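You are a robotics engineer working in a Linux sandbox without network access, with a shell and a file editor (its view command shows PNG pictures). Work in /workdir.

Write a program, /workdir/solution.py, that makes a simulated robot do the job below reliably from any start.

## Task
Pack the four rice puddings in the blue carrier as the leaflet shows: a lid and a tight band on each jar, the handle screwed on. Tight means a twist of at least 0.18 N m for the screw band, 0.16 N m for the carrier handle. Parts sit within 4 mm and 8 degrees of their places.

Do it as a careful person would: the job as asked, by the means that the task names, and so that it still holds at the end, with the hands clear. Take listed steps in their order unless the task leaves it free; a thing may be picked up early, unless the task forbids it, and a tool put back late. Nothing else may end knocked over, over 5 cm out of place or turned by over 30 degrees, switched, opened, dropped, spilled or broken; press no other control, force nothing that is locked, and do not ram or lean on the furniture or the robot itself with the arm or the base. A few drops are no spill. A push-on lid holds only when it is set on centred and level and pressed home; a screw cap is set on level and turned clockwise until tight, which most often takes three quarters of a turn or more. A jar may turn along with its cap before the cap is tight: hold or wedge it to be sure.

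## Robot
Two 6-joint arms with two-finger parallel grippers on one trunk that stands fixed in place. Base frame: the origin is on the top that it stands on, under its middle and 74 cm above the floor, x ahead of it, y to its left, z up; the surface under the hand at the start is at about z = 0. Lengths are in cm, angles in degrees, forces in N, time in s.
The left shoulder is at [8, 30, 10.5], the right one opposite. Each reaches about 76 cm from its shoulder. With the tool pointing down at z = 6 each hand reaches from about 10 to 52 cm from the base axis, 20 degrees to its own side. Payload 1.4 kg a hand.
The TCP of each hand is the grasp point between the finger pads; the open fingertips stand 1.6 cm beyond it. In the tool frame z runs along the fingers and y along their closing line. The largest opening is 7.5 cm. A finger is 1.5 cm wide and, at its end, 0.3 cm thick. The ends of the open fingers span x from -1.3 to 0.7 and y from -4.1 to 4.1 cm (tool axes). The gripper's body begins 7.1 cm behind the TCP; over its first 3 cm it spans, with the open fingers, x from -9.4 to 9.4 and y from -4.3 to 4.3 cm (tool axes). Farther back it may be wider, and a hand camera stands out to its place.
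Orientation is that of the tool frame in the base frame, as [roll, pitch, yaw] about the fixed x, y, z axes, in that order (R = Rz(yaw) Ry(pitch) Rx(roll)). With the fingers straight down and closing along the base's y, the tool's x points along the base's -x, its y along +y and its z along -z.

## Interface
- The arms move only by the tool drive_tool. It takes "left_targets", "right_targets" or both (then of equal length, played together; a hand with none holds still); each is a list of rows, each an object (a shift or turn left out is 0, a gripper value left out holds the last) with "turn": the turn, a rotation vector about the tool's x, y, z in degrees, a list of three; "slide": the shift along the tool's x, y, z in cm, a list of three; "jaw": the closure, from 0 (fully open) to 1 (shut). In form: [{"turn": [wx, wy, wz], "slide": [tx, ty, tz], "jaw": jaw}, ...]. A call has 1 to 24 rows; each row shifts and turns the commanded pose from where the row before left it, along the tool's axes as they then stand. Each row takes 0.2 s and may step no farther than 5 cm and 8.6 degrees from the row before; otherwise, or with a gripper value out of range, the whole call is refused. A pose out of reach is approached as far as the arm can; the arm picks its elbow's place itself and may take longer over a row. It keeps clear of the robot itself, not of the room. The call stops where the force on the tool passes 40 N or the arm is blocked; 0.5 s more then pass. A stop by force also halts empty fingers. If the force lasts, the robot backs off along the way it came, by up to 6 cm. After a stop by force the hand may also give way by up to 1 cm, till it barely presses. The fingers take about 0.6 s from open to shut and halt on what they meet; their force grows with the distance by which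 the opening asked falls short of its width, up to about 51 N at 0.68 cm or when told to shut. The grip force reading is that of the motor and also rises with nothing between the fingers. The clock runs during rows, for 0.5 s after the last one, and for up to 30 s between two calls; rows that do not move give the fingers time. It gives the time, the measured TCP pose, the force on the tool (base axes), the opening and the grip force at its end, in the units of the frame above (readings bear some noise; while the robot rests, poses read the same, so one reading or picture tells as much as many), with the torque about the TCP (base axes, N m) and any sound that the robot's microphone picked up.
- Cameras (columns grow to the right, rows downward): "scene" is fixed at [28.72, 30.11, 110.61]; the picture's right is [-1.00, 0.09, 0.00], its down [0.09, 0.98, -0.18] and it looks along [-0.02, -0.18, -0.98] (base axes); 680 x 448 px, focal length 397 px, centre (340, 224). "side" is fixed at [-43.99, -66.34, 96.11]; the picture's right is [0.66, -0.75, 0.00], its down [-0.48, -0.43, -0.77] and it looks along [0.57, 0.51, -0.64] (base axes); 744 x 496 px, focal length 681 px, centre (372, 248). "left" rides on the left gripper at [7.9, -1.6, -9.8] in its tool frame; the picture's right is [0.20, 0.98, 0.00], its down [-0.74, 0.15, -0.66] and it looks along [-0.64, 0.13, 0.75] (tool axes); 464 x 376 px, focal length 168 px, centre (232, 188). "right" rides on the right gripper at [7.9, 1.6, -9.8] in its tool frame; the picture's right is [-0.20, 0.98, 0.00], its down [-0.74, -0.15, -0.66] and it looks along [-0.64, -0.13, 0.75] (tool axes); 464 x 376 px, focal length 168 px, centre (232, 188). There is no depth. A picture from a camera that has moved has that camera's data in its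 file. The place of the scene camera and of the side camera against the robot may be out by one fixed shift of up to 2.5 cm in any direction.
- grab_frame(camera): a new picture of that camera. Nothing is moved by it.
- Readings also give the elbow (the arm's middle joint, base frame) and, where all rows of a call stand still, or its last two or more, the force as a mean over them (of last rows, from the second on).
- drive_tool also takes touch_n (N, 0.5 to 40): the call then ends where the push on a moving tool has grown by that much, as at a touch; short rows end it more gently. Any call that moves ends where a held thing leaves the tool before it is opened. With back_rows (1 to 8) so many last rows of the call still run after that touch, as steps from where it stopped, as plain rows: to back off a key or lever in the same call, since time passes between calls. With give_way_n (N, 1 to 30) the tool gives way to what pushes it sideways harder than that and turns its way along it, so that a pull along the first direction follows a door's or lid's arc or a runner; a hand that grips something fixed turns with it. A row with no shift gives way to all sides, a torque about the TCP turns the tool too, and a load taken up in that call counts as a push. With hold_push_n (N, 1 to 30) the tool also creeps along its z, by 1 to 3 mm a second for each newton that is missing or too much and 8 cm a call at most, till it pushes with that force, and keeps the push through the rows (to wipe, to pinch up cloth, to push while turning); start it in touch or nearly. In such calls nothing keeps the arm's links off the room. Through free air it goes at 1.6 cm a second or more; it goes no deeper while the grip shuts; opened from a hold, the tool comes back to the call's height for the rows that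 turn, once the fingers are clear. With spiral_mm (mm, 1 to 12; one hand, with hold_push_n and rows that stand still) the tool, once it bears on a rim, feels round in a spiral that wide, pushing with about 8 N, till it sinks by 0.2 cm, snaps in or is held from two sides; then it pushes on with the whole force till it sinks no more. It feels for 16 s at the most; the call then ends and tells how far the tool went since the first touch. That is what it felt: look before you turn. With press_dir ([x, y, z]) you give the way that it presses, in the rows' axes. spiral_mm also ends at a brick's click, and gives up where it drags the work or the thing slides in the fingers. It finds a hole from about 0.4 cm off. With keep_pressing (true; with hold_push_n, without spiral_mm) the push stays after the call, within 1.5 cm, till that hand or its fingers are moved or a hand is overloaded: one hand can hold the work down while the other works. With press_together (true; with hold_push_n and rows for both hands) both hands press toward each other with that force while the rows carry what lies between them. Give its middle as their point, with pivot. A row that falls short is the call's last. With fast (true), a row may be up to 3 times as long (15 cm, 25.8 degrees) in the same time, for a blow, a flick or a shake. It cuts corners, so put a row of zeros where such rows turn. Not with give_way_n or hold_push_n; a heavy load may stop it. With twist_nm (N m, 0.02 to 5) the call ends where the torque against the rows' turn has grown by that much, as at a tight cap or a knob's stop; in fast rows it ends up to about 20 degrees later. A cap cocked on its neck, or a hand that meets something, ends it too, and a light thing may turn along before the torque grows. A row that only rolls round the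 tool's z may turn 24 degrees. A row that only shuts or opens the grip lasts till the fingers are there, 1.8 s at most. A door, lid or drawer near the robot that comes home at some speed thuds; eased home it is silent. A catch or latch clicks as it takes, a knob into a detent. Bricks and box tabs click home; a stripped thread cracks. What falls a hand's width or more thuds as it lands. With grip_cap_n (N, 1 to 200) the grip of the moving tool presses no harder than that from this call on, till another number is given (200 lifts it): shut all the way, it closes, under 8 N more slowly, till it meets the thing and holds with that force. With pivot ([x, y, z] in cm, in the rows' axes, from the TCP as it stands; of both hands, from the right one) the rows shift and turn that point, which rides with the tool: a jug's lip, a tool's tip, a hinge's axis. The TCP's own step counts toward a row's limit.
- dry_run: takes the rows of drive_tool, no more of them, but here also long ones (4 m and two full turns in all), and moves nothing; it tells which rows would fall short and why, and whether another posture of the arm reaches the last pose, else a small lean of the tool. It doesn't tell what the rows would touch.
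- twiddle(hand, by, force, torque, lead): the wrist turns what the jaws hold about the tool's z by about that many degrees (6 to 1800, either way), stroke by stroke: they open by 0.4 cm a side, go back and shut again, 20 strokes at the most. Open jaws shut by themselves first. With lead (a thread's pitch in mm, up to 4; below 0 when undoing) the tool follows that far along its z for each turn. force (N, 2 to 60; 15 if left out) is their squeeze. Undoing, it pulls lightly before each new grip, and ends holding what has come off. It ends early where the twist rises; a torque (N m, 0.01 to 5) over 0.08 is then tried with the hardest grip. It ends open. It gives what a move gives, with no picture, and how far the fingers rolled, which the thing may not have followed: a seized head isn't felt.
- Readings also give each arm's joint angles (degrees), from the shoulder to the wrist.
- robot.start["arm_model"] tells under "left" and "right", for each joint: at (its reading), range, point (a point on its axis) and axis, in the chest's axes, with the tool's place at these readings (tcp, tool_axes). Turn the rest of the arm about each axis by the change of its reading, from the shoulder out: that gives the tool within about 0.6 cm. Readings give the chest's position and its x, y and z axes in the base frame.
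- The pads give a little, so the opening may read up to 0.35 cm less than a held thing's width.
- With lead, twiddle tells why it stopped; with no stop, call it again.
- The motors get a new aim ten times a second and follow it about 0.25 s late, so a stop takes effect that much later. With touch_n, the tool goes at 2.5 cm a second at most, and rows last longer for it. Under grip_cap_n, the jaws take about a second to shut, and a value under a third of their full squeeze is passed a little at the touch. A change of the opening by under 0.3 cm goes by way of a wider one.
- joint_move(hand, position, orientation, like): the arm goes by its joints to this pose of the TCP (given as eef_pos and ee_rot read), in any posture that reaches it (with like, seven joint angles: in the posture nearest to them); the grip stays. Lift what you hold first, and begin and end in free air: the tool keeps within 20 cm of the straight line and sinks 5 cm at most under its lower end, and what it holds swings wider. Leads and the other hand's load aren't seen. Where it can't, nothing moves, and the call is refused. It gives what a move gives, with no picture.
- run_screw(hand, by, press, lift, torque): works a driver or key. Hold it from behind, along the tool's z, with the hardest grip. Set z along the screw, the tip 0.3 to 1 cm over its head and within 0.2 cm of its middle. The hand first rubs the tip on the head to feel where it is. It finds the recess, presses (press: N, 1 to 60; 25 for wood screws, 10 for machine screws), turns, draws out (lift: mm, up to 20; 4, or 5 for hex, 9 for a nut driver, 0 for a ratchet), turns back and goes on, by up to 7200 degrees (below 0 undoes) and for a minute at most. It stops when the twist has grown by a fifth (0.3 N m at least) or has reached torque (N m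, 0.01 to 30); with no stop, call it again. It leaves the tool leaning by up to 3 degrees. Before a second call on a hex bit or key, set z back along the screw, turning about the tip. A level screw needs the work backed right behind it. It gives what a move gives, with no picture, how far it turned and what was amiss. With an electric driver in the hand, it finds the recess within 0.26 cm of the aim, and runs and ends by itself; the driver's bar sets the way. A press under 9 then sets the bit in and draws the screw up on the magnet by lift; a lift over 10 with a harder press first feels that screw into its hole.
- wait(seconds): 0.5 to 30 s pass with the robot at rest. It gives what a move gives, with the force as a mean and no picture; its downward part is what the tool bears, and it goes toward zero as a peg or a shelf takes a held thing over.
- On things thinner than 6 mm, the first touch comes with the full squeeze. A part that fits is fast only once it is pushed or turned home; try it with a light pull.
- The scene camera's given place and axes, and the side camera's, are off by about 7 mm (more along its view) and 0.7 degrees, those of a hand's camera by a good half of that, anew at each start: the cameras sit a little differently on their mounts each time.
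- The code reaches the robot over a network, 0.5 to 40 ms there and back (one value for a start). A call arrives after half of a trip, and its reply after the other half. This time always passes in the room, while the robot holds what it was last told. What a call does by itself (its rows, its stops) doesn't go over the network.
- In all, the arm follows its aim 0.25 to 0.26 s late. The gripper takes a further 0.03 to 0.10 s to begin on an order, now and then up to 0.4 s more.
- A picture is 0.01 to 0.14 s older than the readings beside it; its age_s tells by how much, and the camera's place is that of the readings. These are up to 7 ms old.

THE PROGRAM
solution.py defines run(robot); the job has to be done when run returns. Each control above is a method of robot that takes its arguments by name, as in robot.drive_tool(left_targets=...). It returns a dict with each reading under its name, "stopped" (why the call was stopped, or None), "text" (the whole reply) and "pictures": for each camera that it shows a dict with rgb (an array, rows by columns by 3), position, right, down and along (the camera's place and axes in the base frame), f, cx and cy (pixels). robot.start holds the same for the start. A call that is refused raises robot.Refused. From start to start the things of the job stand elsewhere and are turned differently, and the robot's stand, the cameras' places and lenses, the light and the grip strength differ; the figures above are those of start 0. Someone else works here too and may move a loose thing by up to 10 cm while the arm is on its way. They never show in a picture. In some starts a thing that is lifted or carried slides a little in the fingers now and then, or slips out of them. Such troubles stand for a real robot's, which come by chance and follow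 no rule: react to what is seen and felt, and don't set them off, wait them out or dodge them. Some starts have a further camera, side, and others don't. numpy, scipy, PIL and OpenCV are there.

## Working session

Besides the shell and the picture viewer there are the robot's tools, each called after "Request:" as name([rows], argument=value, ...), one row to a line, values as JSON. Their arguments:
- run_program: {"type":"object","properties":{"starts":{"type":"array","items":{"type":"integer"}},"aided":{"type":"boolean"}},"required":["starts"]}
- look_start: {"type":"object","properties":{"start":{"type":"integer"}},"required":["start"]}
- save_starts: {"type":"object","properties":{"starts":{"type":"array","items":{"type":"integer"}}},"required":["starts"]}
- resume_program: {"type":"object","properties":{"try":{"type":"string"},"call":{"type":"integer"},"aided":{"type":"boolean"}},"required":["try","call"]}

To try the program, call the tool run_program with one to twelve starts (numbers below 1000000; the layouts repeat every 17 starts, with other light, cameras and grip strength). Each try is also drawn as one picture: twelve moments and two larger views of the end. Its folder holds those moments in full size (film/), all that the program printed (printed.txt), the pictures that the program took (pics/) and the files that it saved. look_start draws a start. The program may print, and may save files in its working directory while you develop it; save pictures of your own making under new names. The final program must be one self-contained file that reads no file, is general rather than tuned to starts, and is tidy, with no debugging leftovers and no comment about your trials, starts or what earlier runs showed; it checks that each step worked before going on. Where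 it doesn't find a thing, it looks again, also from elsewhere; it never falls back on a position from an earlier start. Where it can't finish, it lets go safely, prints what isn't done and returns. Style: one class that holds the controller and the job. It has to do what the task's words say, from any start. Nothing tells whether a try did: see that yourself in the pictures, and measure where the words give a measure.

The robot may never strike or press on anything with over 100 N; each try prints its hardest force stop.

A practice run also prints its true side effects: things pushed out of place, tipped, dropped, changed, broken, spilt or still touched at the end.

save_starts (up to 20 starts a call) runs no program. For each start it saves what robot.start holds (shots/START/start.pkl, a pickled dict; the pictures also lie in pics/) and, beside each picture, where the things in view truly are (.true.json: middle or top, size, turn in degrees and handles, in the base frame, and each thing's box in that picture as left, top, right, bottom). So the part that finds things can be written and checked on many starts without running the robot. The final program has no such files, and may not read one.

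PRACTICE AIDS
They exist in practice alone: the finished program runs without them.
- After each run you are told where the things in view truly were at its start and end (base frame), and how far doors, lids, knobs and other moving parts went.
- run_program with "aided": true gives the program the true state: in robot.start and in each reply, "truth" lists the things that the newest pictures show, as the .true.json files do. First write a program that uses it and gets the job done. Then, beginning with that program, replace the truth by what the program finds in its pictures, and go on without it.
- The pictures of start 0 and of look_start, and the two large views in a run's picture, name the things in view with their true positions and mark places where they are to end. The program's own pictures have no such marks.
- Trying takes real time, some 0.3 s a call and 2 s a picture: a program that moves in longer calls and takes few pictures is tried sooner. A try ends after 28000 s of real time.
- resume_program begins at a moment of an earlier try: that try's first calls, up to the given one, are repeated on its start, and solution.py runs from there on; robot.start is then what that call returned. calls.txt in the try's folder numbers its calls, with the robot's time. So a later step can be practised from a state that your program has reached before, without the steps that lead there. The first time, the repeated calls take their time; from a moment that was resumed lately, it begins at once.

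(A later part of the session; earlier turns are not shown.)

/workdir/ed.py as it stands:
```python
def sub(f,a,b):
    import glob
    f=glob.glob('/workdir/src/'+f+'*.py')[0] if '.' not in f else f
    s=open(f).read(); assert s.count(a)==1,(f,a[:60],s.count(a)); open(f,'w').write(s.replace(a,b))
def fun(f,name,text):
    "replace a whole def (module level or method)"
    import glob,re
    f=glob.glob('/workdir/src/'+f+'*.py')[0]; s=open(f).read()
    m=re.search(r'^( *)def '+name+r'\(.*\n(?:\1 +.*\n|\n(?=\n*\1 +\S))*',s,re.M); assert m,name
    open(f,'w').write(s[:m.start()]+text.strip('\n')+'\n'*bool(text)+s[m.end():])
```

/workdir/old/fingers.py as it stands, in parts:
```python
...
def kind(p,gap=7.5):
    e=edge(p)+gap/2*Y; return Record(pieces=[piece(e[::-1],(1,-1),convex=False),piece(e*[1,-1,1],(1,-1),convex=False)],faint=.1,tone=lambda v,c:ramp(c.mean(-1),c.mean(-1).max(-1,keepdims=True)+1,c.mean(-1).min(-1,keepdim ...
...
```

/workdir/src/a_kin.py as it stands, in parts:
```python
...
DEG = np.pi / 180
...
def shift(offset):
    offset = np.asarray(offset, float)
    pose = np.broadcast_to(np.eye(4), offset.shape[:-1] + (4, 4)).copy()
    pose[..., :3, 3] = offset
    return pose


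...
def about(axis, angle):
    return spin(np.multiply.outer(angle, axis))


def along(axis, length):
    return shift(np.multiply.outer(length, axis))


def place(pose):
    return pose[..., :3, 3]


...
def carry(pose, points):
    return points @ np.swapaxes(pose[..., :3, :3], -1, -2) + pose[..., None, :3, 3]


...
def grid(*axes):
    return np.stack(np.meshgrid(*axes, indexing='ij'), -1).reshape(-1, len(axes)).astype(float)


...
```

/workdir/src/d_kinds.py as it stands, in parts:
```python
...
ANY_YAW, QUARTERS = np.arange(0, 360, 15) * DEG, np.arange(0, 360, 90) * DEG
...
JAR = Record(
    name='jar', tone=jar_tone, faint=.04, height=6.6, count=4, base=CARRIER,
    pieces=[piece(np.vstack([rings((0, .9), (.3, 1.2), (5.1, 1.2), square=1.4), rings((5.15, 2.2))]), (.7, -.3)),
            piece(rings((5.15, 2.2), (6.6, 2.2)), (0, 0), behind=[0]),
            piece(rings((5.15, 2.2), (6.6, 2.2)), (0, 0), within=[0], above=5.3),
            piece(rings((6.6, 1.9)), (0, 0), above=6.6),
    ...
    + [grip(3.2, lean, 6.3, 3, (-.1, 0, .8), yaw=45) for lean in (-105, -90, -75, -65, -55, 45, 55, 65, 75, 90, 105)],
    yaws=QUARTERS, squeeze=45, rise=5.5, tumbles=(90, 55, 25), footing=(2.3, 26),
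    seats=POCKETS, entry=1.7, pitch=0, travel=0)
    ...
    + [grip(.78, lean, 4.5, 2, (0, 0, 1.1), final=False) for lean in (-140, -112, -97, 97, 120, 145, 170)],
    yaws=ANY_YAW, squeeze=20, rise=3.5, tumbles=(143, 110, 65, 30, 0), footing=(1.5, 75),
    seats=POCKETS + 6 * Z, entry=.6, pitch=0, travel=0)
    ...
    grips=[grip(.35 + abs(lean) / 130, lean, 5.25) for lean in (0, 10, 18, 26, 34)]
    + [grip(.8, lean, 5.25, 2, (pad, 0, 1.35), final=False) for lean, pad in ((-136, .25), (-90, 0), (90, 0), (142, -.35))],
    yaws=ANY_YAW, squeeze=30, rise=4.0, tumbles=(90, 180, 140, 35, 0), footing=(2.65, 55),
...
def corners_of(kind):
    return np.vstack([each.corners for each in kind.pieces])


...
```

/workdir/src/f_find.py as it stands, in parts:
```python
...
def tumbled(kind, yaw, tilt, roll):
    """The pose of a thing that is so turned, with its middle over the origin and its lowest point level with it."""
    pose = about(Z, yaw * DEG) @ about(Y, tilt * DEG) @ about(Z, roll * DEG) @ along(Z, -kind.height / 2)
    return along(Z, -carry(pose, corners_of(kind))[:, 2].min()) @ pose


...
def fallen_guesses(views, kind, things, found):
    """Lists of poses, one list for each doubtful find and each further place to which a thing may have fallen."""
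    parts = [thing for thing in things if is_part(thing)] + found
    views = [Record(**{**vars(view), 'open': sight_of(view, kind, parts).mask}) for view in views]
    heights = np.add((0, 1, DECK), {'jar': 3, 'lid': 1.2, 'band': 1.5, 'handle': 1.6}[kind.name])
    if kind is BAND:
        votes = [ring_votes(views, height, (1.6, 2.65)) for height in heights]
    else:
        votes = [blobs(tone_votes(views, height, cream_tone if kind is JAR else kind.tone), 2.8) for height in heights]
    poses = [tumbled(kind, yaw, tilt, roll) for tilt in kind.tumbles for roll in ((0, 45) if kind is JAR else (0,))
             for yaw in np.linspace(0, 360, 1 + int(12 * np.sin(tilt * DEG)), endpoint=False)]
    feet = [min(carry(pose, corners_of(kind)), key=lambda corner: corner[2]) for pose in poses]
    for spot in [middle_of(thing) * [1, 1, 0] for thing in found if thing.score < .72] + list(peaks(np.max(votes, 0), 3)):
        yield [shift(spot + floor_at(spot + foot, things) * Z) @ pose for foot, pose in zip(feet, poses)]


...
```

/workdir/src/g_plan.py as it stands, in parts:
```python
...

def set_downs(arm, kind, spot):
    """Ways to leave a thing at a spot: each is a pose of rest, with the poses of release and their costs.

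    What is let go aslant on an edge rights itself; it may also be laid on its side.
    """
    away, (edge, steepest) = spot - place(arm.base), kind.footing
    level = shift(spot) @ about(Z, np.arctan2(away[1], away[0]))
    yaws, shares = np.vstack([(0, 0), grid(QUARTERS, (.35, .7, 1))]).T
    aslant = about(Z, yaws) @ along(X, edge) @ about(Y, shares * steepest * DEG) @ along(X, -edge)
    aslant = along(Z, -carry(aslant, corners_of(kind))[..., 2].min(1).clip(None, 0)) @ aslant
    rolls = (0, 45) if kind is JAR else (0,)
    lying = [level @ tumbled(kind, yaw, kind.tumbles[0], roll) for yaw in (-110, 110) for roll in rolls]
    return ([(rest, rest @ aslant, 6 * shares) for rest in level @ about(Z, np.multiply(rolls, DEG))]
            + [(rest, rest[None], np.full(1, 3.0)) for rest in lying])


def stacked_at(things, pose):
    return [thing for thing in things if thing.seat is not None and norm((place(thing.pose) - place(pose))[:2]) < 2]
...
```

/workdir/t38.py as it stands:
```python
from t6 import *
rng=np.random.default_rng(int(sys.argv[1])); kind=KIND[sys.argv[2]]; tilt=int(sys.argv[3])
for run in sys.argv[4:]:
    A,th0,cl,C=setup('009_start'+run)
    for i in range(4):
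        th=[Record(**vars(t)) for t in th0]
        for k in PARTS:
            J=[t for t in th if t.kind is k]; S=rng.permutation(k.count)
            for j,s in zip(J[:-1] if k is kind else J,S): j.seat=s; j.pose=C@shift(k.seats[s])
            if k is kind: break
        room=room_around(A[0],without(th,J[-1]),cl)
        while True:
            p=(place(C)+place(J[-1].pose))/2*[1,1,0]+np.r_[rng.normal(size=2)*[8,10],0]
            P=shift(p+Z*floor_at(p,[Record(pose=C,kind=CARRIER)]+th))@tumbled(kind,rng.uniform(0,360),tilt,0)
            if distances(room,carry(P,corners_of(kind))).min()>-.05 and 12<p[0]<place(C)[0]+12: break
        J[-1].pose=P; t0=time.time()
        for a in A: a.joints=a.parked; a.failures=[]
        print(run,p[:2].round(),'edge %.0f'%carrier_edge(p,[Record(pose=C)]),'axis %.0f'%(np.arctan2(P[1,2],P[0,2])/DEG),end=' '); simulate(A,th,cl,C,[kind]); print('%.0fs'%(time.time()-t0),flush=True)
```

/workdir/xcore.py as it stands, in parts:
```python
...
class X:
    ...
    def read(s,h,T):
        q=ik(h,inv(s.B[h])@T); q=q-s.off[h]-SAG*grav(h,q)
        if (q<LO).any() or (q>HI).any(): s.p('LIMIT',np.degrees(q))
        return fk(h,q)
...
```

```bash
cd /workdir && python - <<'E'
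from ed import sub, fun
sub('d', "(142, -.35))]", "(148.5, -.25))]")
fun('g','set_downs','''def set_downs(arm, kind, spot):
    """Ways to leave a thing at a spot: each is a pose of rest, with the poses of release and their costs.

    What is let go aslant on an edge rights itself; it may also be laid on its side.
    """
    away, (edge, steepest) = spot - place(arm.base), kind.footing
    level = shift(spot) @ about(Z, np.arctan2(away[1], away[0]))
    yaws, shares = np.vstack([(0, 0), grid(QUARTERS, (.35, .7, 1))]).T
    aslant = about(Z, yaws) @ along(X, edge) @ about(Y, shares * steepest * DEG) @ along(X, -edge)
    aslant = along(Z, -carry(aslant, corners_of(kind))[..., 2].min(1)) @ aslant
    for roll in kind.rolls:
        rest = level @ about(Z, roll * DEG)
        yield rest, rest @ aslant, 4 * shares + 2 * (shares > 0)
    for yaw, roll in grid((-110, 110, -60, 60), kind.rolls):
        poses = level @ [tumbled(kind, yaw, kind.tumbles[0] + more, roll) for more in (0, 7)]
        yield poses[0], poses, np.array([3.0, 4.0]) + 2 * (abs(yaw) < 90)
''')
sub('d', "yaws=QUARTERS, squeeze=45", "yaws=QUARTERS, rolls=(0, 45), squeeze=45")
s=open('src/d_kinds.py').read().replace("yaws=ANY_YAW, squeeze", "yaws=ANY_YAW, rolls=(0,), squeeze"); open('src/d_kinds.py','w').write(s)
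sub('f', "for roll in ((0, 45) if kind is JAR else (0,))", "for roll in kind.rolls")
E
python t38.py 0 handle 88 0 3 6 > o1.txt 2>&1 & python t38.py 0 band 180 0 3 6 > o2.txt 2>&1; wait; cat o1.txt o2.txt | cut -c1-170; python t36.py 26_366_lid 26_862_handle > o1.txt & python t36.py 24_763_band 32_698_band >o2.txt; wait; cat o1.txt o2.txt
```

```text
0 [ 21. -16.] edge 13 axis 1 |r56:8R[ 16. -42.] t0 r32:1 3s
0 [ 25. -19.] edge 18 axis -113 |r48:3 1s
0 [36. -8.] edge 12 axis 112 |r90:11R[ 40. -24.] t0 r32:0 9s
0 [ 34. -22.] edge 24 axis -44 |r56:9R[ 16. -42.] t0 r32:1 7s
3 [ 31. -23.] edge 17 axis 19 |r72:8R[16. -9.] t0 l24:0 2s
3 [ 30. -33.] edge 27 axis -134 |r48:3 1s
3 [20. -1.] edge 6 axis -87 |l80:7R[ 16. -15.] t0 l24:0 1s
3 [ 22. -18.] edge 14 axis 54 |l-65:8R[16.  6.] t0 l24:0 3s
6 [ 26. -17.] edge 3 axis -25 |r64:8R[ 16. -45.] t0 r24:0 9s
6 [ 34. -24.] edge 10 axis -26 |r72:9R[ 16. -45.] t0 r24:0 10s
6 [ 23. -27.] edge 12 axis 81 |r64:7R[ 16. -45.] t0 r24:0 1s
6 [ 26. -23.] edge 8 axis 149 |r48:3 1s
0 [21. -3.] edge 4 axis 1 |r-136:22R[ 25. -23.] t97 r90:14R[ 25. -12.] t39 l26:0 8s
0 [25. -6.] edge 6 axis -113 |r-136:22R[ 25. -23.] t97 r90:14R[ 25. -12.] t39 l26:0 8s
0 [36. -9.] edge 13 axis 19 |r-136:23R[ 25. -23.] t97 r90:14R[ 25. -12.] t39 l26:0 7s
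0 [ 36. -19.] edge 22 axis -134 |l-136:22R[22. 40.] t97 l90:14R[35. 36.] t39 l18:0 8s
3 [34. -9.] edge 3 axis -87 |NONE 0s
3 [ 31. -31.] edge 25 axis -24 |r-136:23R[ 16. -46.] t97 r90:14R[ 32. -30.] t39 r34:1 6s
3 [ 35. -32.] edge 26 axis 84 |r-136:23R[ 26. -22.] t97 r90:14R[ 32. -30.] t39 r26:0 6s
3 [ 46. -31.] edge 23 axis 15 |r-136:23R[ 25. -32.] t97 r90:15R[ 44. -24.] t39 r26:0 6s
6 [ 39. -25.] edge 12 axis -26 |r-136:22R[ 22. -17.] t97 r90:14R[25. 19.] t39 l26:0 8s
6 [ 46. -19.] edge 7 axis 93 |NONE 0s
6 [ 42. -33.] edge 20 axis -69 |r-136:23R[ 22. -17.] t97 r90:14R[25. 19.] t39 l26:0 7s
6 [ 21. -15.] edge 8 axis 52 |l-136:23R[25. 31.] t97 l90:14R[25. 18.] t39 r26:0 11s
26_366_lid 5s jar l l20 c5 t0->[ 16. -12.] t0; lid r l26 c5 t0->[ 16. -45.] t0; handle l l64 c6 t0->[16. -3.] t0; lid r l-112 c15 t146->[ 27. -14.] t75; lid r l26 c0 t0->1 t0
26_862_handle 2s jar l l36 c6 t0->[ 16. -21.] t0; jar l l36 c6 t0->[ 16. -12.] t0; FAIL
24_763_band 4s band l l-136 c23 t139->[24. -4.] t97; band l l26 c0 t0->2 t0; band l l34 c1 t0->0 t0
32_698_band phantoms {'lid': array([0]), 'band': array([0]), 'handle': array([0])}
32_698_band 8s jar l l20 c5 t0->[ 16. -15.] t0; jar l l20 c5 t0->[16. -6.] t0; jar l l20 c5 t0->[16.  3.] t0; band r l-136 c24 t180->[ 16. -46.] t97; band r l18 c5 t0->[16. 12.] t0; band l l18 c1 t0->3 t0
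```

```bash
cd /workdir && wc src/*.py tail.py && cat mk.sh && ls
```

```text
  189  1082  7702 src/a_kin.py
   54   285  2352 src/b_view.py
  119   859  6736 src/c_fit.py
  152  1113  8190 src/d_kinds.py
  111   775  5948 src/e_cal.py
  217  1617 11739 src/f_find.py
  242  1812 13285 src/g_plan.py
  537  3216 28730 src/h_job.py
  120  1069  8684 tail.py
 1741 11828 93366 total
#!/bin/bash
cd /workdir; if [ "$1" = final ]; then cat src/*.py > solution.py; else cat src/*.py tail.py > solution.py; fi; python -m py_compile solution.py
__pycache__
calfit.py
calmodel.py
dev.py
e1.py
e2.py
e3.py
e4.py
e5.py
ed.py
exp5.py
exp6.py
fake.py
fall
holds.pkl
kin.py
lg.sh
lids.pkl
mk.sh
o.pkl
o1.txt
o2.txt
off11.py
off3.py
old
pics
puts.pkl
runs
seats0.pkl
seats1.pkl
shots
sm.py
solution.py
src
src_014
src_015
src_ctx3
start0
t1.py
t10.py
t11.py
t12.py
t13.py
t14.py
t15.py
t16.py
t17.py
t18.py
t19.py
t2.py
t20.py
t21.py
t22.py
t23.py
t24.py
t25.py
t26.py
t27.py
t28.py
t3.py
t30.py
t31.py
t32.py
t33.py
t34.py
t35.py
t36.py
t37.py
t38.py
t39.py
t4.py
t5.py
t6.py
t7.py
t8.py
t9.py
tail.py
truth.py
v
xcore.py
```

```bash
cd /workdir && cat src/h_job.py
```

```text
# -------------------------------------------------------------------------------------- the job

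# Postures of the left arm; the right one mirrors them.
RAISED = np.array([0, 10, -15, 70, 0, 0]) * DEG
PARKED = np.array([32, -35, 15, 65, 0, 0]) * DEG
SURVEY = np.array([[-20, 0, 8, 65, -35, -85], [-10, -25, 15, 80, -40, -40], [-25, 0, -10, 80, -25, -10],
                   [-30, 5, -10, 70, -15, 40], [-30, 2, 5, 75, 35, 90], [6, -15, 23, 75, 35, 90],
                   [5, -10, 10, 75, 30, 95], [11, 10, -15, 80, 0, 55], [10, -5, 0, 75, -35, -40],
                   [25, -10, 18, 70, -35, -85]]) * DEG
TIGHT = 0.26
PATIENCE, SETBACK = 45, 4


class PuddingPacker:
    """Drives the two arms and does the job. A step that doesn't work out raises RuntimeError."""

    def __init__(self, robot):
        self.robot = robot
        self.dice = np.random.default_rng(0)
        self.carrier = Record(kind=CARRIER, pose=None, seat=None)
        self.things = [self.carrier]
        self.clutter = None
        self.handled = set()
        self.arms = []
        for name, side in (('left', 1), ('right', -1)):
            mirror = np.array([side, 1, 1, 1, side, side])
            foot = np.multiply(robot.start['arm_model'][name]['point'][0], [1, 1, 0])
            self.arms.append(Record(name=name, mirror=mirror, parked=PARKED * mirror, base=shift(foot + 10.5 * Z),
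                                    errors=USUAL_ERRORS, mount=None, joints=np.zeros(6), play=np.zeros(6),
                                    hold=None, failures=[]))
        self.absorb(robot.start)
        for arm, other in zip(self.arms, self.arms[::-1]):
            arm.other, arm.aim = other, arm.read

    # ---- moving

    def absorb(self, reply):
        for arm in self.arms:
            turn = Rotation.from_euler('xyz', reply[arm.name + '_ee_rot'], degrees=True).as_rotvec()
            arm.read = inv(arm.base) @ shift(reply[arm.name + '_eef_pos']) @ spin(turn)
            joints = solve_joints(arm.read)
            arm.play = np.clip(arm.play + (joints - arm.joints) / (.15 * DEG), -1, 1)
            arm.joints, arm.gap = joints, reply[arm.name + '_grip_width']
            arm.tool = true_tool(arm, arm.joints, arm.play)

    def drive(self, paths, pace=1.0, trust=.55, gap=None, **limits):
        """Leads arms along dense paths of motor poses, and gives the reason if they don't get there.

        The aim is the pose that the standing command would give in free air; trust says how far
        the reading at the end corrects it.
        """
        rows = {}
        for arm, path in paths:
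            rows[arm.name + '_targets'] = rows_along(path, pace)
            if gap is not None:
                rows[arm.name + '_targets'][0]['jaw'] = 1 - gap / 7.5
        count, trouble = 1 + max(map(len, rows.values())), None
        rows = {name: own + [{'slide': [0, 0, 0]}] * (count - len(own)) for name, own in rows.items()}
        for first in range(0, count, 24):
            reply = self.robot.drive_tool(**{name: own[first:first + 24] for name, own in rows.items()}, **limits)
            self.absorb(reply)
            trouble = reply['stopped'] or ('out of reach' if 'out of reach' in reply['text'] else None)
            if trouble:
                break
        for arm, path in paths:
            arm.aim = arm.read if trouble else path[-1] @ pose_of(trust * step_of(inv(path[-1]) @ arm.read))
            if arm.hold and arm.gap < arm.hold.grip.width - .8:
                name, arm.hold = arm.hold.thing.kind.name, None
                raise RuntimeError(f'the {name} has slipped out')
        return trouble

    def swing(self, *routes, **options):
        """Moves arms by their joints; each route is an arm and its postures."""
        return self.drive([(arm, joint_path(arm, postures)) for arm, postures in routes], trust=.25, **options)

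    def can_swing(self, arm, postures):
        rows = rows_along(joint_path(arm, postures), .5, most=24)
        return 'fall short' not in self.robot.dry_run(**{arm.name + '_targets': rows})['text']

    def glide(self, arm, tool, **options):
        """Moves the tool in a straight line."""
        step = step_of(inv(arm.aim) @ tool_frame(motor_joints(arm, tool)))
        return self.drive([(arm, arm.aim @ pose_of(np.linspace(0, step, 200)))], **options)

    def follow(self, arm, tools, **options):
        return self.drive([(arm, np.concatenate([[arm.aim], tool_frame(motor_joints(arm, tools))]))], **options)

    def room(self, arm, *ignored):
        return room_around(arm, without(self.things, *ignored), self.clutter)

    def travel(self, arm, goal, gap=None, onward=()):
        """Takes the hand, with what it holds, over everything to a posture, from which it must be able to go onward.

        Tells whether there was a way.
        """
        hold = arm.hold
        if goal is None:
            return False
        if hold:
            load = carry(hold.pose, corners_of(hold.thing.kind)[::4])
            upright = hold.pose[:3, 2] if hold.thing.kind is JAR else None
            paths = find_paths(self.room(arm, hold.thing), arm, goal, arm.gap, load, upright)
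        else:
            paths = find_paths(self.room(arm), arm, goal, max(gap or 0, arm.gap))
        path = next((path for path in paths[:6] if self.can_swing(arm, [*path, *onward])), None)
        if path and self.swing((arm, path), gap=gap, pace=.55 if hold else 1):
            raise RuntimeError(f'the {arm.name} hand was stopped on its way')
        return bool(path)

    def park(self, arm):
        if abs(arm.joints - arm.parked).max() > 5 * DEG and not self.travel(arm, arm.parked):
            self.swing((arm, [np.r_[arm.joints[0], RAISED[1:]], arm.parked]), pace=.5)

    def withdraw(self, arm, rise, pose=np.eye(4)):
        """Draws the hand up and back from a thing that lies so."""
        joints = hover_over(arm, arm.tool, pose, rise)
        if joints is not None:
            self.glide(arm, true_tool(arm, joints), pace=.3, trust=.25)

    def set_jaws(self, arm, gap, squeeze=200):
        rows = [{'jaw': float(np.clip(1 - gap / 7.5, 0, 1))}, {'slide': [0, 0, 0]}]
        self.absorb(self.robot.drive_tool(**{arm.name + '_targets': rows}, grip_cap_n=squeeze))

    # ---- looking

    def look(self, arm):
        picture = self.robot.grab_frame(camera=arm.name)['pictures'][arm.name]
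        if arm.mount is None:
            turn = Rotation.from_matrix(np.transpose([picture[key] for key in ('right', 'down', 'along')]))
            arm.mount = inv(arm.base @ arm.read) @ shift(picture['position']) @ spin(turn.as_rotvec())
        view = Record(arm=arm, image=np.ascontiguousarray(picture['rgb'], np.uint8), focal=picture['f'],
                      centre=np.array([picture['cx'], picture['cy']]) - .5, joints=arm.joints, play=arm.play, gap=arm.gap)
        aim_view(view)
        view.open = open_pixels(view)
        return view

    def tour(self):
        """Views of the whole table; no two tours look from quite the same places."""
        views = []
        postures = SURVEY + self.dice.uniform([-3, -4, -3, -6, -6, -12], [2, 0, 0, 2, 6, 12], SURVEY.shape) * DEG
        for pair in [*zip(postures, np.roll(postures, -5, axis=0)), (PARKED, PARKED)]:
            if self.swing(*[(arm, [joints * arm.mirror]) for arm, joints in zip(self.arms, pair)], gap=7.5):
                raise RuntimeError('an arm was stopped while looking round')
            views += [self.look(arm) for arm in self.arms]
        return views

    def circle_carrier(self, arm):
        """Views of the carrier from postures that differ as much as they can."""
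        sample_view, views = self.look(arm), []
        for joints in carrier_postures(sample_view, self.carrier.pose, self.dice) + [arm.parked]:
            for lift in np.array([0, 4, 8, 12]) * DEG:
                middle = (arm.joints + joints) / 2 - [0, lift, lift, 0, 0, 0]
                centres, radii = arm_balls(arm, np.linspace([arm.joints, joints], middle, 6), 7.5)
                if (centres[..., 2] - radii)[..., :-3].min() > 14.8:
                    break
            if self.swing((arm, [middle, joints])):
                raise RuntimeError('an arm was stopped while looking at the carrier')
            views.append(self.look(arm))
        return views

    def prepare(self):
        """Finds the carrier, calibrates the arms on it and takes stock."""
        self.swing(*[(arm, [np.r_[arm.joints[0], RAISED[1:]]]) for arm in self.arms])
        views = self.tour()
        for arm in self.arms:
            arm.white = white_of([view for view in views if view.arm is arm])
        self.carrier.pose = spot_carrier(views)
        for arm in self.arms:
            views += self.circle_carrier(arm)
        self.carrier.pose = calibrate(self.arms, views, self.carrier.pose)
        if min(sum(view.arm is arm and view.miss < 6 for view in views) for arm in self.arms) < 7:
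            raise RuntimeError('the carrier was not seen well enough')
        self.take_stock(views)

    def seated(self, kind=None):
        return [thing for thing in self.things if thing.seat is not None and (kind is None or thing.kind is kind)]

    def seat_pose(self, kind, seat):
        return self.carrier.pose @ shift(kind.seats[seat])

    def seat(self, thing, seat, height):
        """Notes that a thing is in a seat, and how high it still stands on its thread."""
        thing.seat, thing.height, thing.done = seat, height, not thing.kind.pitch
        thing.pose = self.seat_pose(thing.kind, seat) @ along(Z, max(height, 0))

    def loose(self):
        return [thing for thing in self.things if is_part(thing) and thing.seat is None]

    def is_covered(self, thing):
        return any(other.seat == thing.seat and other.kind.base is thing.kind for other in self.seated())

    def locate_carrier(self, views):
        """Measures where the carrier stands now, along with what is in it."""
        old, parts = self.carrier.pose, [thing for thing in self.things if is_part(thing)]
        sights = [sight_of(view, CARRIER, parts) for view in views]
        sights += [sight_of(view, shown_kind(thing), in_front(view, middle_of(thing), parts), inv(old) @ thing.pose)
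                   for view in views for thing in self.seated() if not (thing.kind is LID and self.is_covered(thing))]
        fit = fit_pose(sights, old, (.2, .2, .06, .15, .15, 1.2), (4, 3, 2, 1.2, 1))
        if fit.count < 50:
            return fit
        if fit.score < .48 and len(views) > 1:
            guess = spot_carrier(views, place(old) - 25, place(old) + 25)
            guess = max(guess @ about(Z, QUARTERS), key=lambda pose: pose[:3, 0] @ old[:3, 0])
            sights = [sight_of(sight.view, sight.kind, (), sight.offset) for sight in sights]
            fit = fit_pose(sights, guess, (3, 3, .06, .15, .15, 10), (9, 7, 5, 3, 2, 1.2, 1))
        elif fit.score < .48:
            raise RuntimeError('the carrier is not where it was')
        self.carrier.pose = shift(place(fit.pose) * [1, 1, 0]) @ about(Z, yaw_of(fit.pose))
        for thing in self.seated():
            thing.pose = self.carrier.pose @ inv(old) @ thing.pose
        return fit

    def sights(self, views, thing):
        others = without(self.things, thing)
        return [sight_of(view, shown_kind(thing), in_front(view, middle_of(thing), others)) for view in views]

    def check_seat(self, views, thing):
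        """Tells whether a thing is seen to sit level and at the right depth in its place."""
        fit = fit_seated(self.sights(views, thing), thing.pose)
        offset = place(fit.pose) - place(thing.pose)
        return (fit.score > .5 and norm(offset[:2]) < .6 and abs(offset[2]) < .3 + .2 * thing.kind.entry
                and tilt_of(fit.pose) < 6 * DEG)

    def enlist(self, found):
        """Adds the surest of the things found, so far as they are missing and not in each other's place."""
        for thing in sorted(found, key=lambda thing: -thing.score):
            kind, thing.seat, thing.riders = thing.kind, None, []
            rivals = [other for other in self.things[1:]
                      if is_part(other) == is_part(thing) and (other.seat is None or other.kind is kind)]
            apart = all(norm(middle_of(other) - middle_of(thing)) > (20 if kind is BOARD else 3.5) for other in rivals)
            if self.missing(kind) and apart:
                for seat in self.open_seats(kind) if is_part(thing) else ():
                    offset = place(thing.pose) - place(self.seat_pose(kind, seat))
                    if norm(offset - kind.travel / 2 * Z) < .7 and tilt_of(thing.pose) < 5 * DEG:
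                        self.seat(thing, seat, np.clip(offset[2], 0, kind.travel))
                thing.stray = bool(kind.name in self.handled and carrier_edge(middle_of(thing), self.things) < 4.5)
                self.things.append(thing)

    def missing(self, kind):
        return kind.count - sum(thing.kind is kind for thing in self.things)

    def take_stock(self, views):
        """Finds all that lies loose; what has been handled may also have fallen over."""
        self.things = [self.carrier] + self.seated()
        for kind in (BOARD, HANDLE, JAR, LID, BAND):
            if self.missing(kind):
                found = find_all(views, kind, self.things, guesses(views, kind, self.things))
                if kind.name in self.handled:
                    seats = [cocked(self.seat_pose(kind, seat)) for seat in self.open_seats(kind)]
                    found += find_all(views, kind, self.things, [*seats, *fallen_guesses(views, kind, self.things, found)])
                self.enlist(found)
        self.clutter = clutter_distances(views, self.things)

    def survey(self):
        """Looks round, checks what is on top in each seat and takes stock."""
        views = self.tour()
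        self.things = [self.carrier] + self.seated()
        self.locate_carrier(best_views(views, middle_of(self.carrier)))
        for kind in reversed(PARTS):
            for thing in self.seated(kind):
                if not self.is_covered(thing) and not self.check_seat(best_views(views, middle_of(thing)), thing):
                    self.things = without(self.things, thing)
        self.take_stock(views)

    # ---- handling

    def take_hold(self, arm, thing, grip, tool):
        """Brings the open fingers round a thing and grips it."""
        for attempt in range(4):
            miss = place(arm.tool) - place(tool)
            if (norm(miss[:2]) < .25 and abs(miss[2]) < .3) or self.glide(arm, tool, pace=.12, touch_n=14):
                break
            if attempt and norm(place(arm.tool) - place(tool)) > norm(miss) - .05:
                break
        if norm(place(arm.tool) - place(tool)) < .8:
            self.set_jaws(arm, 0, thing.kind.squeeze)
        if abs(arm.gap - grip.width) > .45:
            self.set_jaws(arm, grip.opening, thing.kind.squeeze)
            arm.failures.append(tool)
            raise RuntimeError(f'the fingers missed the {thing.kind.name}')

    def pick(self, move):
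        """Lifts a thing. The hand stays empty if the move has to be planned anew."""
        arm, thing, grip, kind = move.arm, move.thing, move.grip, move.thing.kind
        planned = thing.pose @ about(Z, move.yaw) @ grip.pose
        self.park(arm.other)
        if not self.travel(arm, hover_over(arm, planned, thing.pose, kind.rise), grip.opening, [motor_joints(arm, planned)]):
            arm.failures.append(planned)
            return
        spread = (1, 1, .08, .5, .5, 10) if is_level(thing.pose) else (1, 1, .15, 2, 2, 10)
        fit = refit(self.sights([self.look(arm)], thing), thing.pose, spread)
        if fit.score < .5:
            raise RuntimeError(f'the {kind.name} is not where it was')
        tool, thing.pose = fit.pose @ inv(thing.pose) @ planned, fit.pose
        if not alike(tool, planned):
            return
        if not self.can_swing(arm, [motor_joints(arm, tool)]):
            arm.failures.append(tool)
            return
        self.handled.add(kind.name)
        self.take_hold(arm, thing, grip, tool)
        held = shift(place(inv(arm.tool) @ tool) * [1, 0, 1]) @ inv(grip.pose)
        arm.hold = Record(thing=thing, grip=grip, first=held, pose=held, origin=thing.pose)
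        if thing.seat is not None:
            thing.riders = without(stacked_at(self.things, thing.pose), thing)
            self.things, thing.seat = without(self.things, *thing.riders), None
            self.glide(arm, along(Z, 2) @ arm.tool, pace=.15, trust=0)
        self.withdraw(arm, 3, thing.pose)

    def measure_hold(self, view, hold):
        fit = fit_hold(view, hold, self.seated())
        hold.pose, hold.thing.pose = inv(view.tool) @ fit.pose, fit.pose
        return fit

    def approach(self, arm, goal, height):
        """Brings what the hand holds over its goal and measures both. Gives the tool pose that sets it there."""
        hold, kind = arm.hold, arm.hold.thing.kind
        turns = along(Z, kind.travel * (goal.seat is not None)) @ about(Z, kind.yaws)
        for _ in range(4):
            room = self.room(arm, hold.thing, *stacked_at(self.things, goal.pose))
            costs = tool_costs(room, arm, goal.pose @ turns @ inv(hold.pose), hold.grip.opening, 2 * Z)
            planned = goal.pose @ turns[costs.argmin()] @ inv(hold.pose)
            if np.isinf(costs.min()) or not self.travel(arm, raised(arm, planned, height * Z)):
                break
            view = self.look(arm)
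            self.measure_hold(view, hold)
            if goal.seat is not None:
                self.locate_carrier([view])
                goal.pose = self.seat_pose(kind, goal.seat)
            tool = goal.pose @ turns[costs.argmin()] @ inv(hold.pose)
            if alike(tool, planned):
                return tool
        raise RuntimeError(f'there is no way to set the {kind.name} down as it is held')

    def lower(self, arm, tool, foot, entry):
        """Lowers the tool to its pose step by step, easing what it holds past an edge with a light push.

        Tells whether it got there.
        """
        for height in (entry + .9, entry + .4):
            if self.glide(arm, along(Z, height) @ tool, pace=.1, touch_n=25) or arm.tool[2, 3] > tool[2, 3] + height + .8:
                return False
        for _ in range(2):
            miss = place(arm.tool) - place(tool)
            if norm(miss[:2]) > .12:
                self.glide(arm, along(Z, min(miss[2], entry + .6)) @ tool, pace=.1)
        for height in [h for h in (entry - .7, entry - 1.3) if h > .3] + [-.45]:
            goal, enough = along(Z, height) @ tool, tool[2, 3] + max(height + .45, .4 * entry)
            trouble = self.glide(arm, goal, pace=.08, trust=0)
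            if not trouble and arm.tool[2, 3] > enough:
                phase = np.linspace(0, 6 * np.pi, 400)
                size = np.minimum(np.minimum(phase, phase[::-1]) / 4, 1)
                stir = shift(foot + .25 * np.c_[size * np.cos(phase), size * np.sin(phase), 0 * size])
                trouble = self.follow(arm, stir @ about(Z, 2 * DEG * size * np.sin(.7 * phase)) @ shift(-foot) @ goal,
                                      pace=.045, trust=0)
            if trouble or arm.tool[2, 3] > enough:
                return False
        return True

    def put(self, arm, goal):
        """Carries a thing to a seat or to a spot, sets it down, starts its thread and lets go of it."""
        hold, thing, kind = arm.hold, arm.hold.thing, arm.hold.thing.kind
        entry, nudge = .7 if goal.seat is None else kind.entry, np.zeros(3)
        height = entry + min(1.2 + kind.height / 4, 2.8)
        for _ in range(5):
            tool = shift(nudge) @ self.approach(arm, goal, height)
            before = hold.pose
            down = self.lower(arm, tool, place(goal.pose), entry)
            if kind is not JAR or not down:
                self.measure_hold(self.look(arm), hold)
            if down and alike(before, hold.pose):
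                break
            if not alike(before, hold.pose):
                nudge = 0 * nudge
            elif nudge.any():
                nudge = about(Z, 120 * DEG)[:3, :3] @ nudge
            else:
                nudge = .27 * unit((place(tool) - place(arm.tool)) * [1, 1, 0])
            self.glide(arm, along(Z, 2) @ arm.tool, pace=.2, trust=.6)
        else:
            raise RuntimeError(f'the {kind.name} does not go into its place')
        if goal.seat is not None:
            self.seat(thing, goal.seat, kind.travel)
            for rider in thing.riders:
                self.seat(rider, goal.seat, 0)
            self.things += thing.riders
        thing.pose = goal.rest if goal.seat is None else shift(-nudge) @ tool @ before
        thing.stray, arm.hold = False, None
        if goal.seat is not None and kind.pitch:
            self.stroke(arm, thing, inv(before), hold.grip.opening)
        self.set_jaws(arm, hold.grip.opening, kind.squeeze)
        self.withdraw(arm, kind.rise)

    def set_aside(self, arm):
        """Puts down what the hand holds at the handiest free spot, or back where it lay."""
        hold, kind, room = arm.hold, arm.hold.thing.kind, self.room(arm, arm.hold.thing)
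        goals = [Record(seat=None, pose=hold.origin, rest=hold.origin, cost=8)]
        goals += [Record(seat=None, pose=pose, rest=rest, cost=cost) for spot in free_spots(room, self.things, arm)
                  for rest, poses, costs in set_downs(arm, kind, spot) for pose, cost in zip(poses, costs)]
        poses = np.array([goal.pose for goal in goals])
        costs = tool_costs(room, arm, poses[:, None] @ about(Z, kind.yaws) @ inv(hold.pose), hold.grip.opening, 2 * Z).min(1)
        costs += [goal.cost + .1 * norm(place(goal.pose) - place(arm.tool)) + self.dice.random() for goal in goals]
        self.put(arm, goals[costs.argmin()])

    def make_way(self, stuck):
        """A move that takes a neighbour away from a thing that can't be gripped; for a stray, even a packed jar."""
        neighbours = without(self.loose(), stuck) + self.seated(JAR) * stuck.stray
        gaps = [norm(middle_of(thing) - middle_of(stuck)) for thing in neighbours]
        moves = (choose_move(self.arms, self.things, self.clutter, [neighbours[i]], {}) for i in np.argsort(gaps) if gaps[i] < 12)
        return next(filter(None, moves), None)

    def bring(self, kind):
        """Moves one loose thing to a free seat, or a step nearer to it. What has strayed onto the carrier goes first."""
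        movers = [thing for thing in self.loose() if thing.kind is kind]
        movers = [thing for thing in movers if thing.stray] or movers
        targets = {seat: self.seat_pose(kind, seat) for seat in self.open_seats(kind)}
        move = movers and (choose_move(self.arms, self.things, self.clutter, movers, targets) or self.make_way(movers[0]))
        if not move:
            raise RuntimeError(f'no {kind.name} is seen within reach')
        self.pick(move)
        if move.arm.hold:
            self.put(move.arm, move.goal)
            if move.goal.seat is not None and not self.check_seat([self.look(move.arm)], move.thing):
                raise RuntimeError(f'the {kind.name} does not sit right')

    def stroke(self, arm, thing, holding, opening):
        """Turns a gripped thing clockwise as far as the arm can. Gives what stopped it, and the angle."""
        kind, axis = thing.kind, shift(place(thing.pose))
        start = yaw_of(arm.tool @ inv(holding))
        turns = np.arange(0, 190, .5) * DEG
        sink = kind.pitch * turns / (2 * np.pi) + .25 * ramp(turns, 0, 10 * DEG)
        tools = axis @ along(Z, -sink) @ about(Z, start - turns) @ holding
        room, joints = self.room(arm, *stacked_at(self.things, axis)), motor_joints(arm, tools[10::10])
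        able = (joint_room(joints) > DEG) & (joints[:, 2] > min(STRETCHED, arm.joints[2]) - 4 * DEG)
        able &= crowding(room, arm, joints, opening, 1)[0] > .1
        trouble = self.follow(arm, tools[:10 * np.r_[able, False].argmin() + 1], pace=.8, trust=0, twist_nm=TIGHT)
        turned = (start - yaw_of(arm.tool @ inv(holding)) + 1) % (2 * np.pi) - 1
        self.seat(thing, thing.seat, thing.height - kind.pitch * turned / (2 * np.pi))
        return trouble, turned

    def screw(self, thing):
        """Turns a seated thing, stroke by stroke, till the twist stops it twice at the same angle."""
        kind, axis, options = thing.kind, shift(place(thing.pose)), []
        for arm in self.arms:
            room, at_hand = self.room(arm, *stacked_at(self.things, axis)), norm(place(arm.tool) - place(axis)) < 20
            for grip in (grip for grip in kind.grips if grip.final):
                yaws = longest_stroke(room, arm, axis, grip.pose, grip.opening)
                options += [(min(len(yaws), 32) - 3 * grip.cost + 3 * at_hand, arm, grip, yaws[0])] if len(yaws) > 4 else []
        for _, arm, grip, start in sorted(options, key=lambda option: -option[0]):
            self.park(arm.other)
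            if self.travel(arm, hover_over(arm, axis @ about(Z, start) @ grip.pose, axis, kind.rise), grip.opening):
                break
        else:
            raise RuntimeError(f'there is no room to turn the {kind.name}')
        self.locate_carrier([self.look(arm)])
        stops, lowest = 0, thing.height - kind.pitch - 2 * kind.travel
        while True:
            self.take_hold(arm, thing, grip, shift(place(thing.pose)) @ about(Z, start) @ grip.pose)
            trouble, turned = self.stroke(arm, thing, grip.pose, grip.opening)
            stops = 0 if not trouble else stops + 1 if turned < 20 * DEG else 1
            self.set_jaws(arm, grip.opening, kind.squeeze)
            if stops == 2 or thing.height < lowest:
                break
            self.follow(arm, shift(place(thing.pose)) @ about(Z, np.linspace(start - turned, start, 400)) @ grip.pose, trust=.4)
        self.withdraw(arm, kind.rise)
        view = self.look(arm)
        self.locate_carrier([view])
        thing.done = stops == 2
        if not (self.check_seat([view], thing) and thing.done):
            raise RuntimeError(f'the {kind.name} does not sit right')

    # ---- the whole job

    def open_seats(self, kind):
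        """The seats that are ready for a thing of this kind and have no finished one."""
        ready = range(kind.count) if kind.base is CARRIER else [thing.seat for thing in self.seated(kind.base)]
        return set(ready) - {thing.seat for thing in self.seated(kind) if thing.done}

    def unfinished(self):
        return [thing.kind for thing in self.loose() if thing.stray] + [kind for kind in PARTS if self.open_seats(kind)]

    def advance(self, kind):
        slack = [thing for thing in self.seated(kind) if not thing.done]
        if slack:
            self.screw(slack[0])
        else:
            self.bring(kind)

    def let_go(self, arm):
        """Lowers what the hand holds till it touches, and opens."""
        hold = arm.hold
        lowest = carry(arm.tool @ hold.pose, corners_of(hold.thing.kind))[:, 2].min()
        arm.hold = None
        self.glide(arm, along(Z, -lowest) @ arm.tool, pace=.1, touch_n=7)
        self.set_jaws(arm, hold.grip.opening)

    def clear_hands(self):
        for arm in self.arms:
            if arm.hold:
                try:
                    self.set_aside(arm)
                except RuntimeError as setback:
                    print(f'Letting go: {setback}.')
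            if arm.hold:
                self.let_go(arm)
            if abs(arm.joints - arm.parked).max() > 5 * DEG:
                self.withdraw(arm, 4)
                self.park(arm)

    def run(self):
        """Works through the kinds in the leaflet's order. Each step takes some of its kind's patience, a setback more."""
        patience, unsure = {kind.name: PATIENCE for kind in PARTS}, True
        while due := [kind for kind in self.unfinished() if patience[kind.name] > 0]:
            try:
                if self.clutter is None:
                    self.prepare()
                elif unsure:
                    self.clear_hands()
                    self.survey()
                else:
                    self.advance(due[0])
                unsure = False
            except (RuntimeError, self.robot.Refused) as setback:
                print(f'Looking again: {setback}.')
                unsure = True
            patience[due[0].name] -= SETBACK if unsure else 1
        self.clear_hands()
        for kind in PARTS:
            count = sum(thing.done for thing in self.seated(kind))
            if count < kind.count:
                print(f'Not done: {kind.count - count} of {kind.count} {kind.name}s.')


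def run(robot):
    PuddingPacker(robot).run()
```

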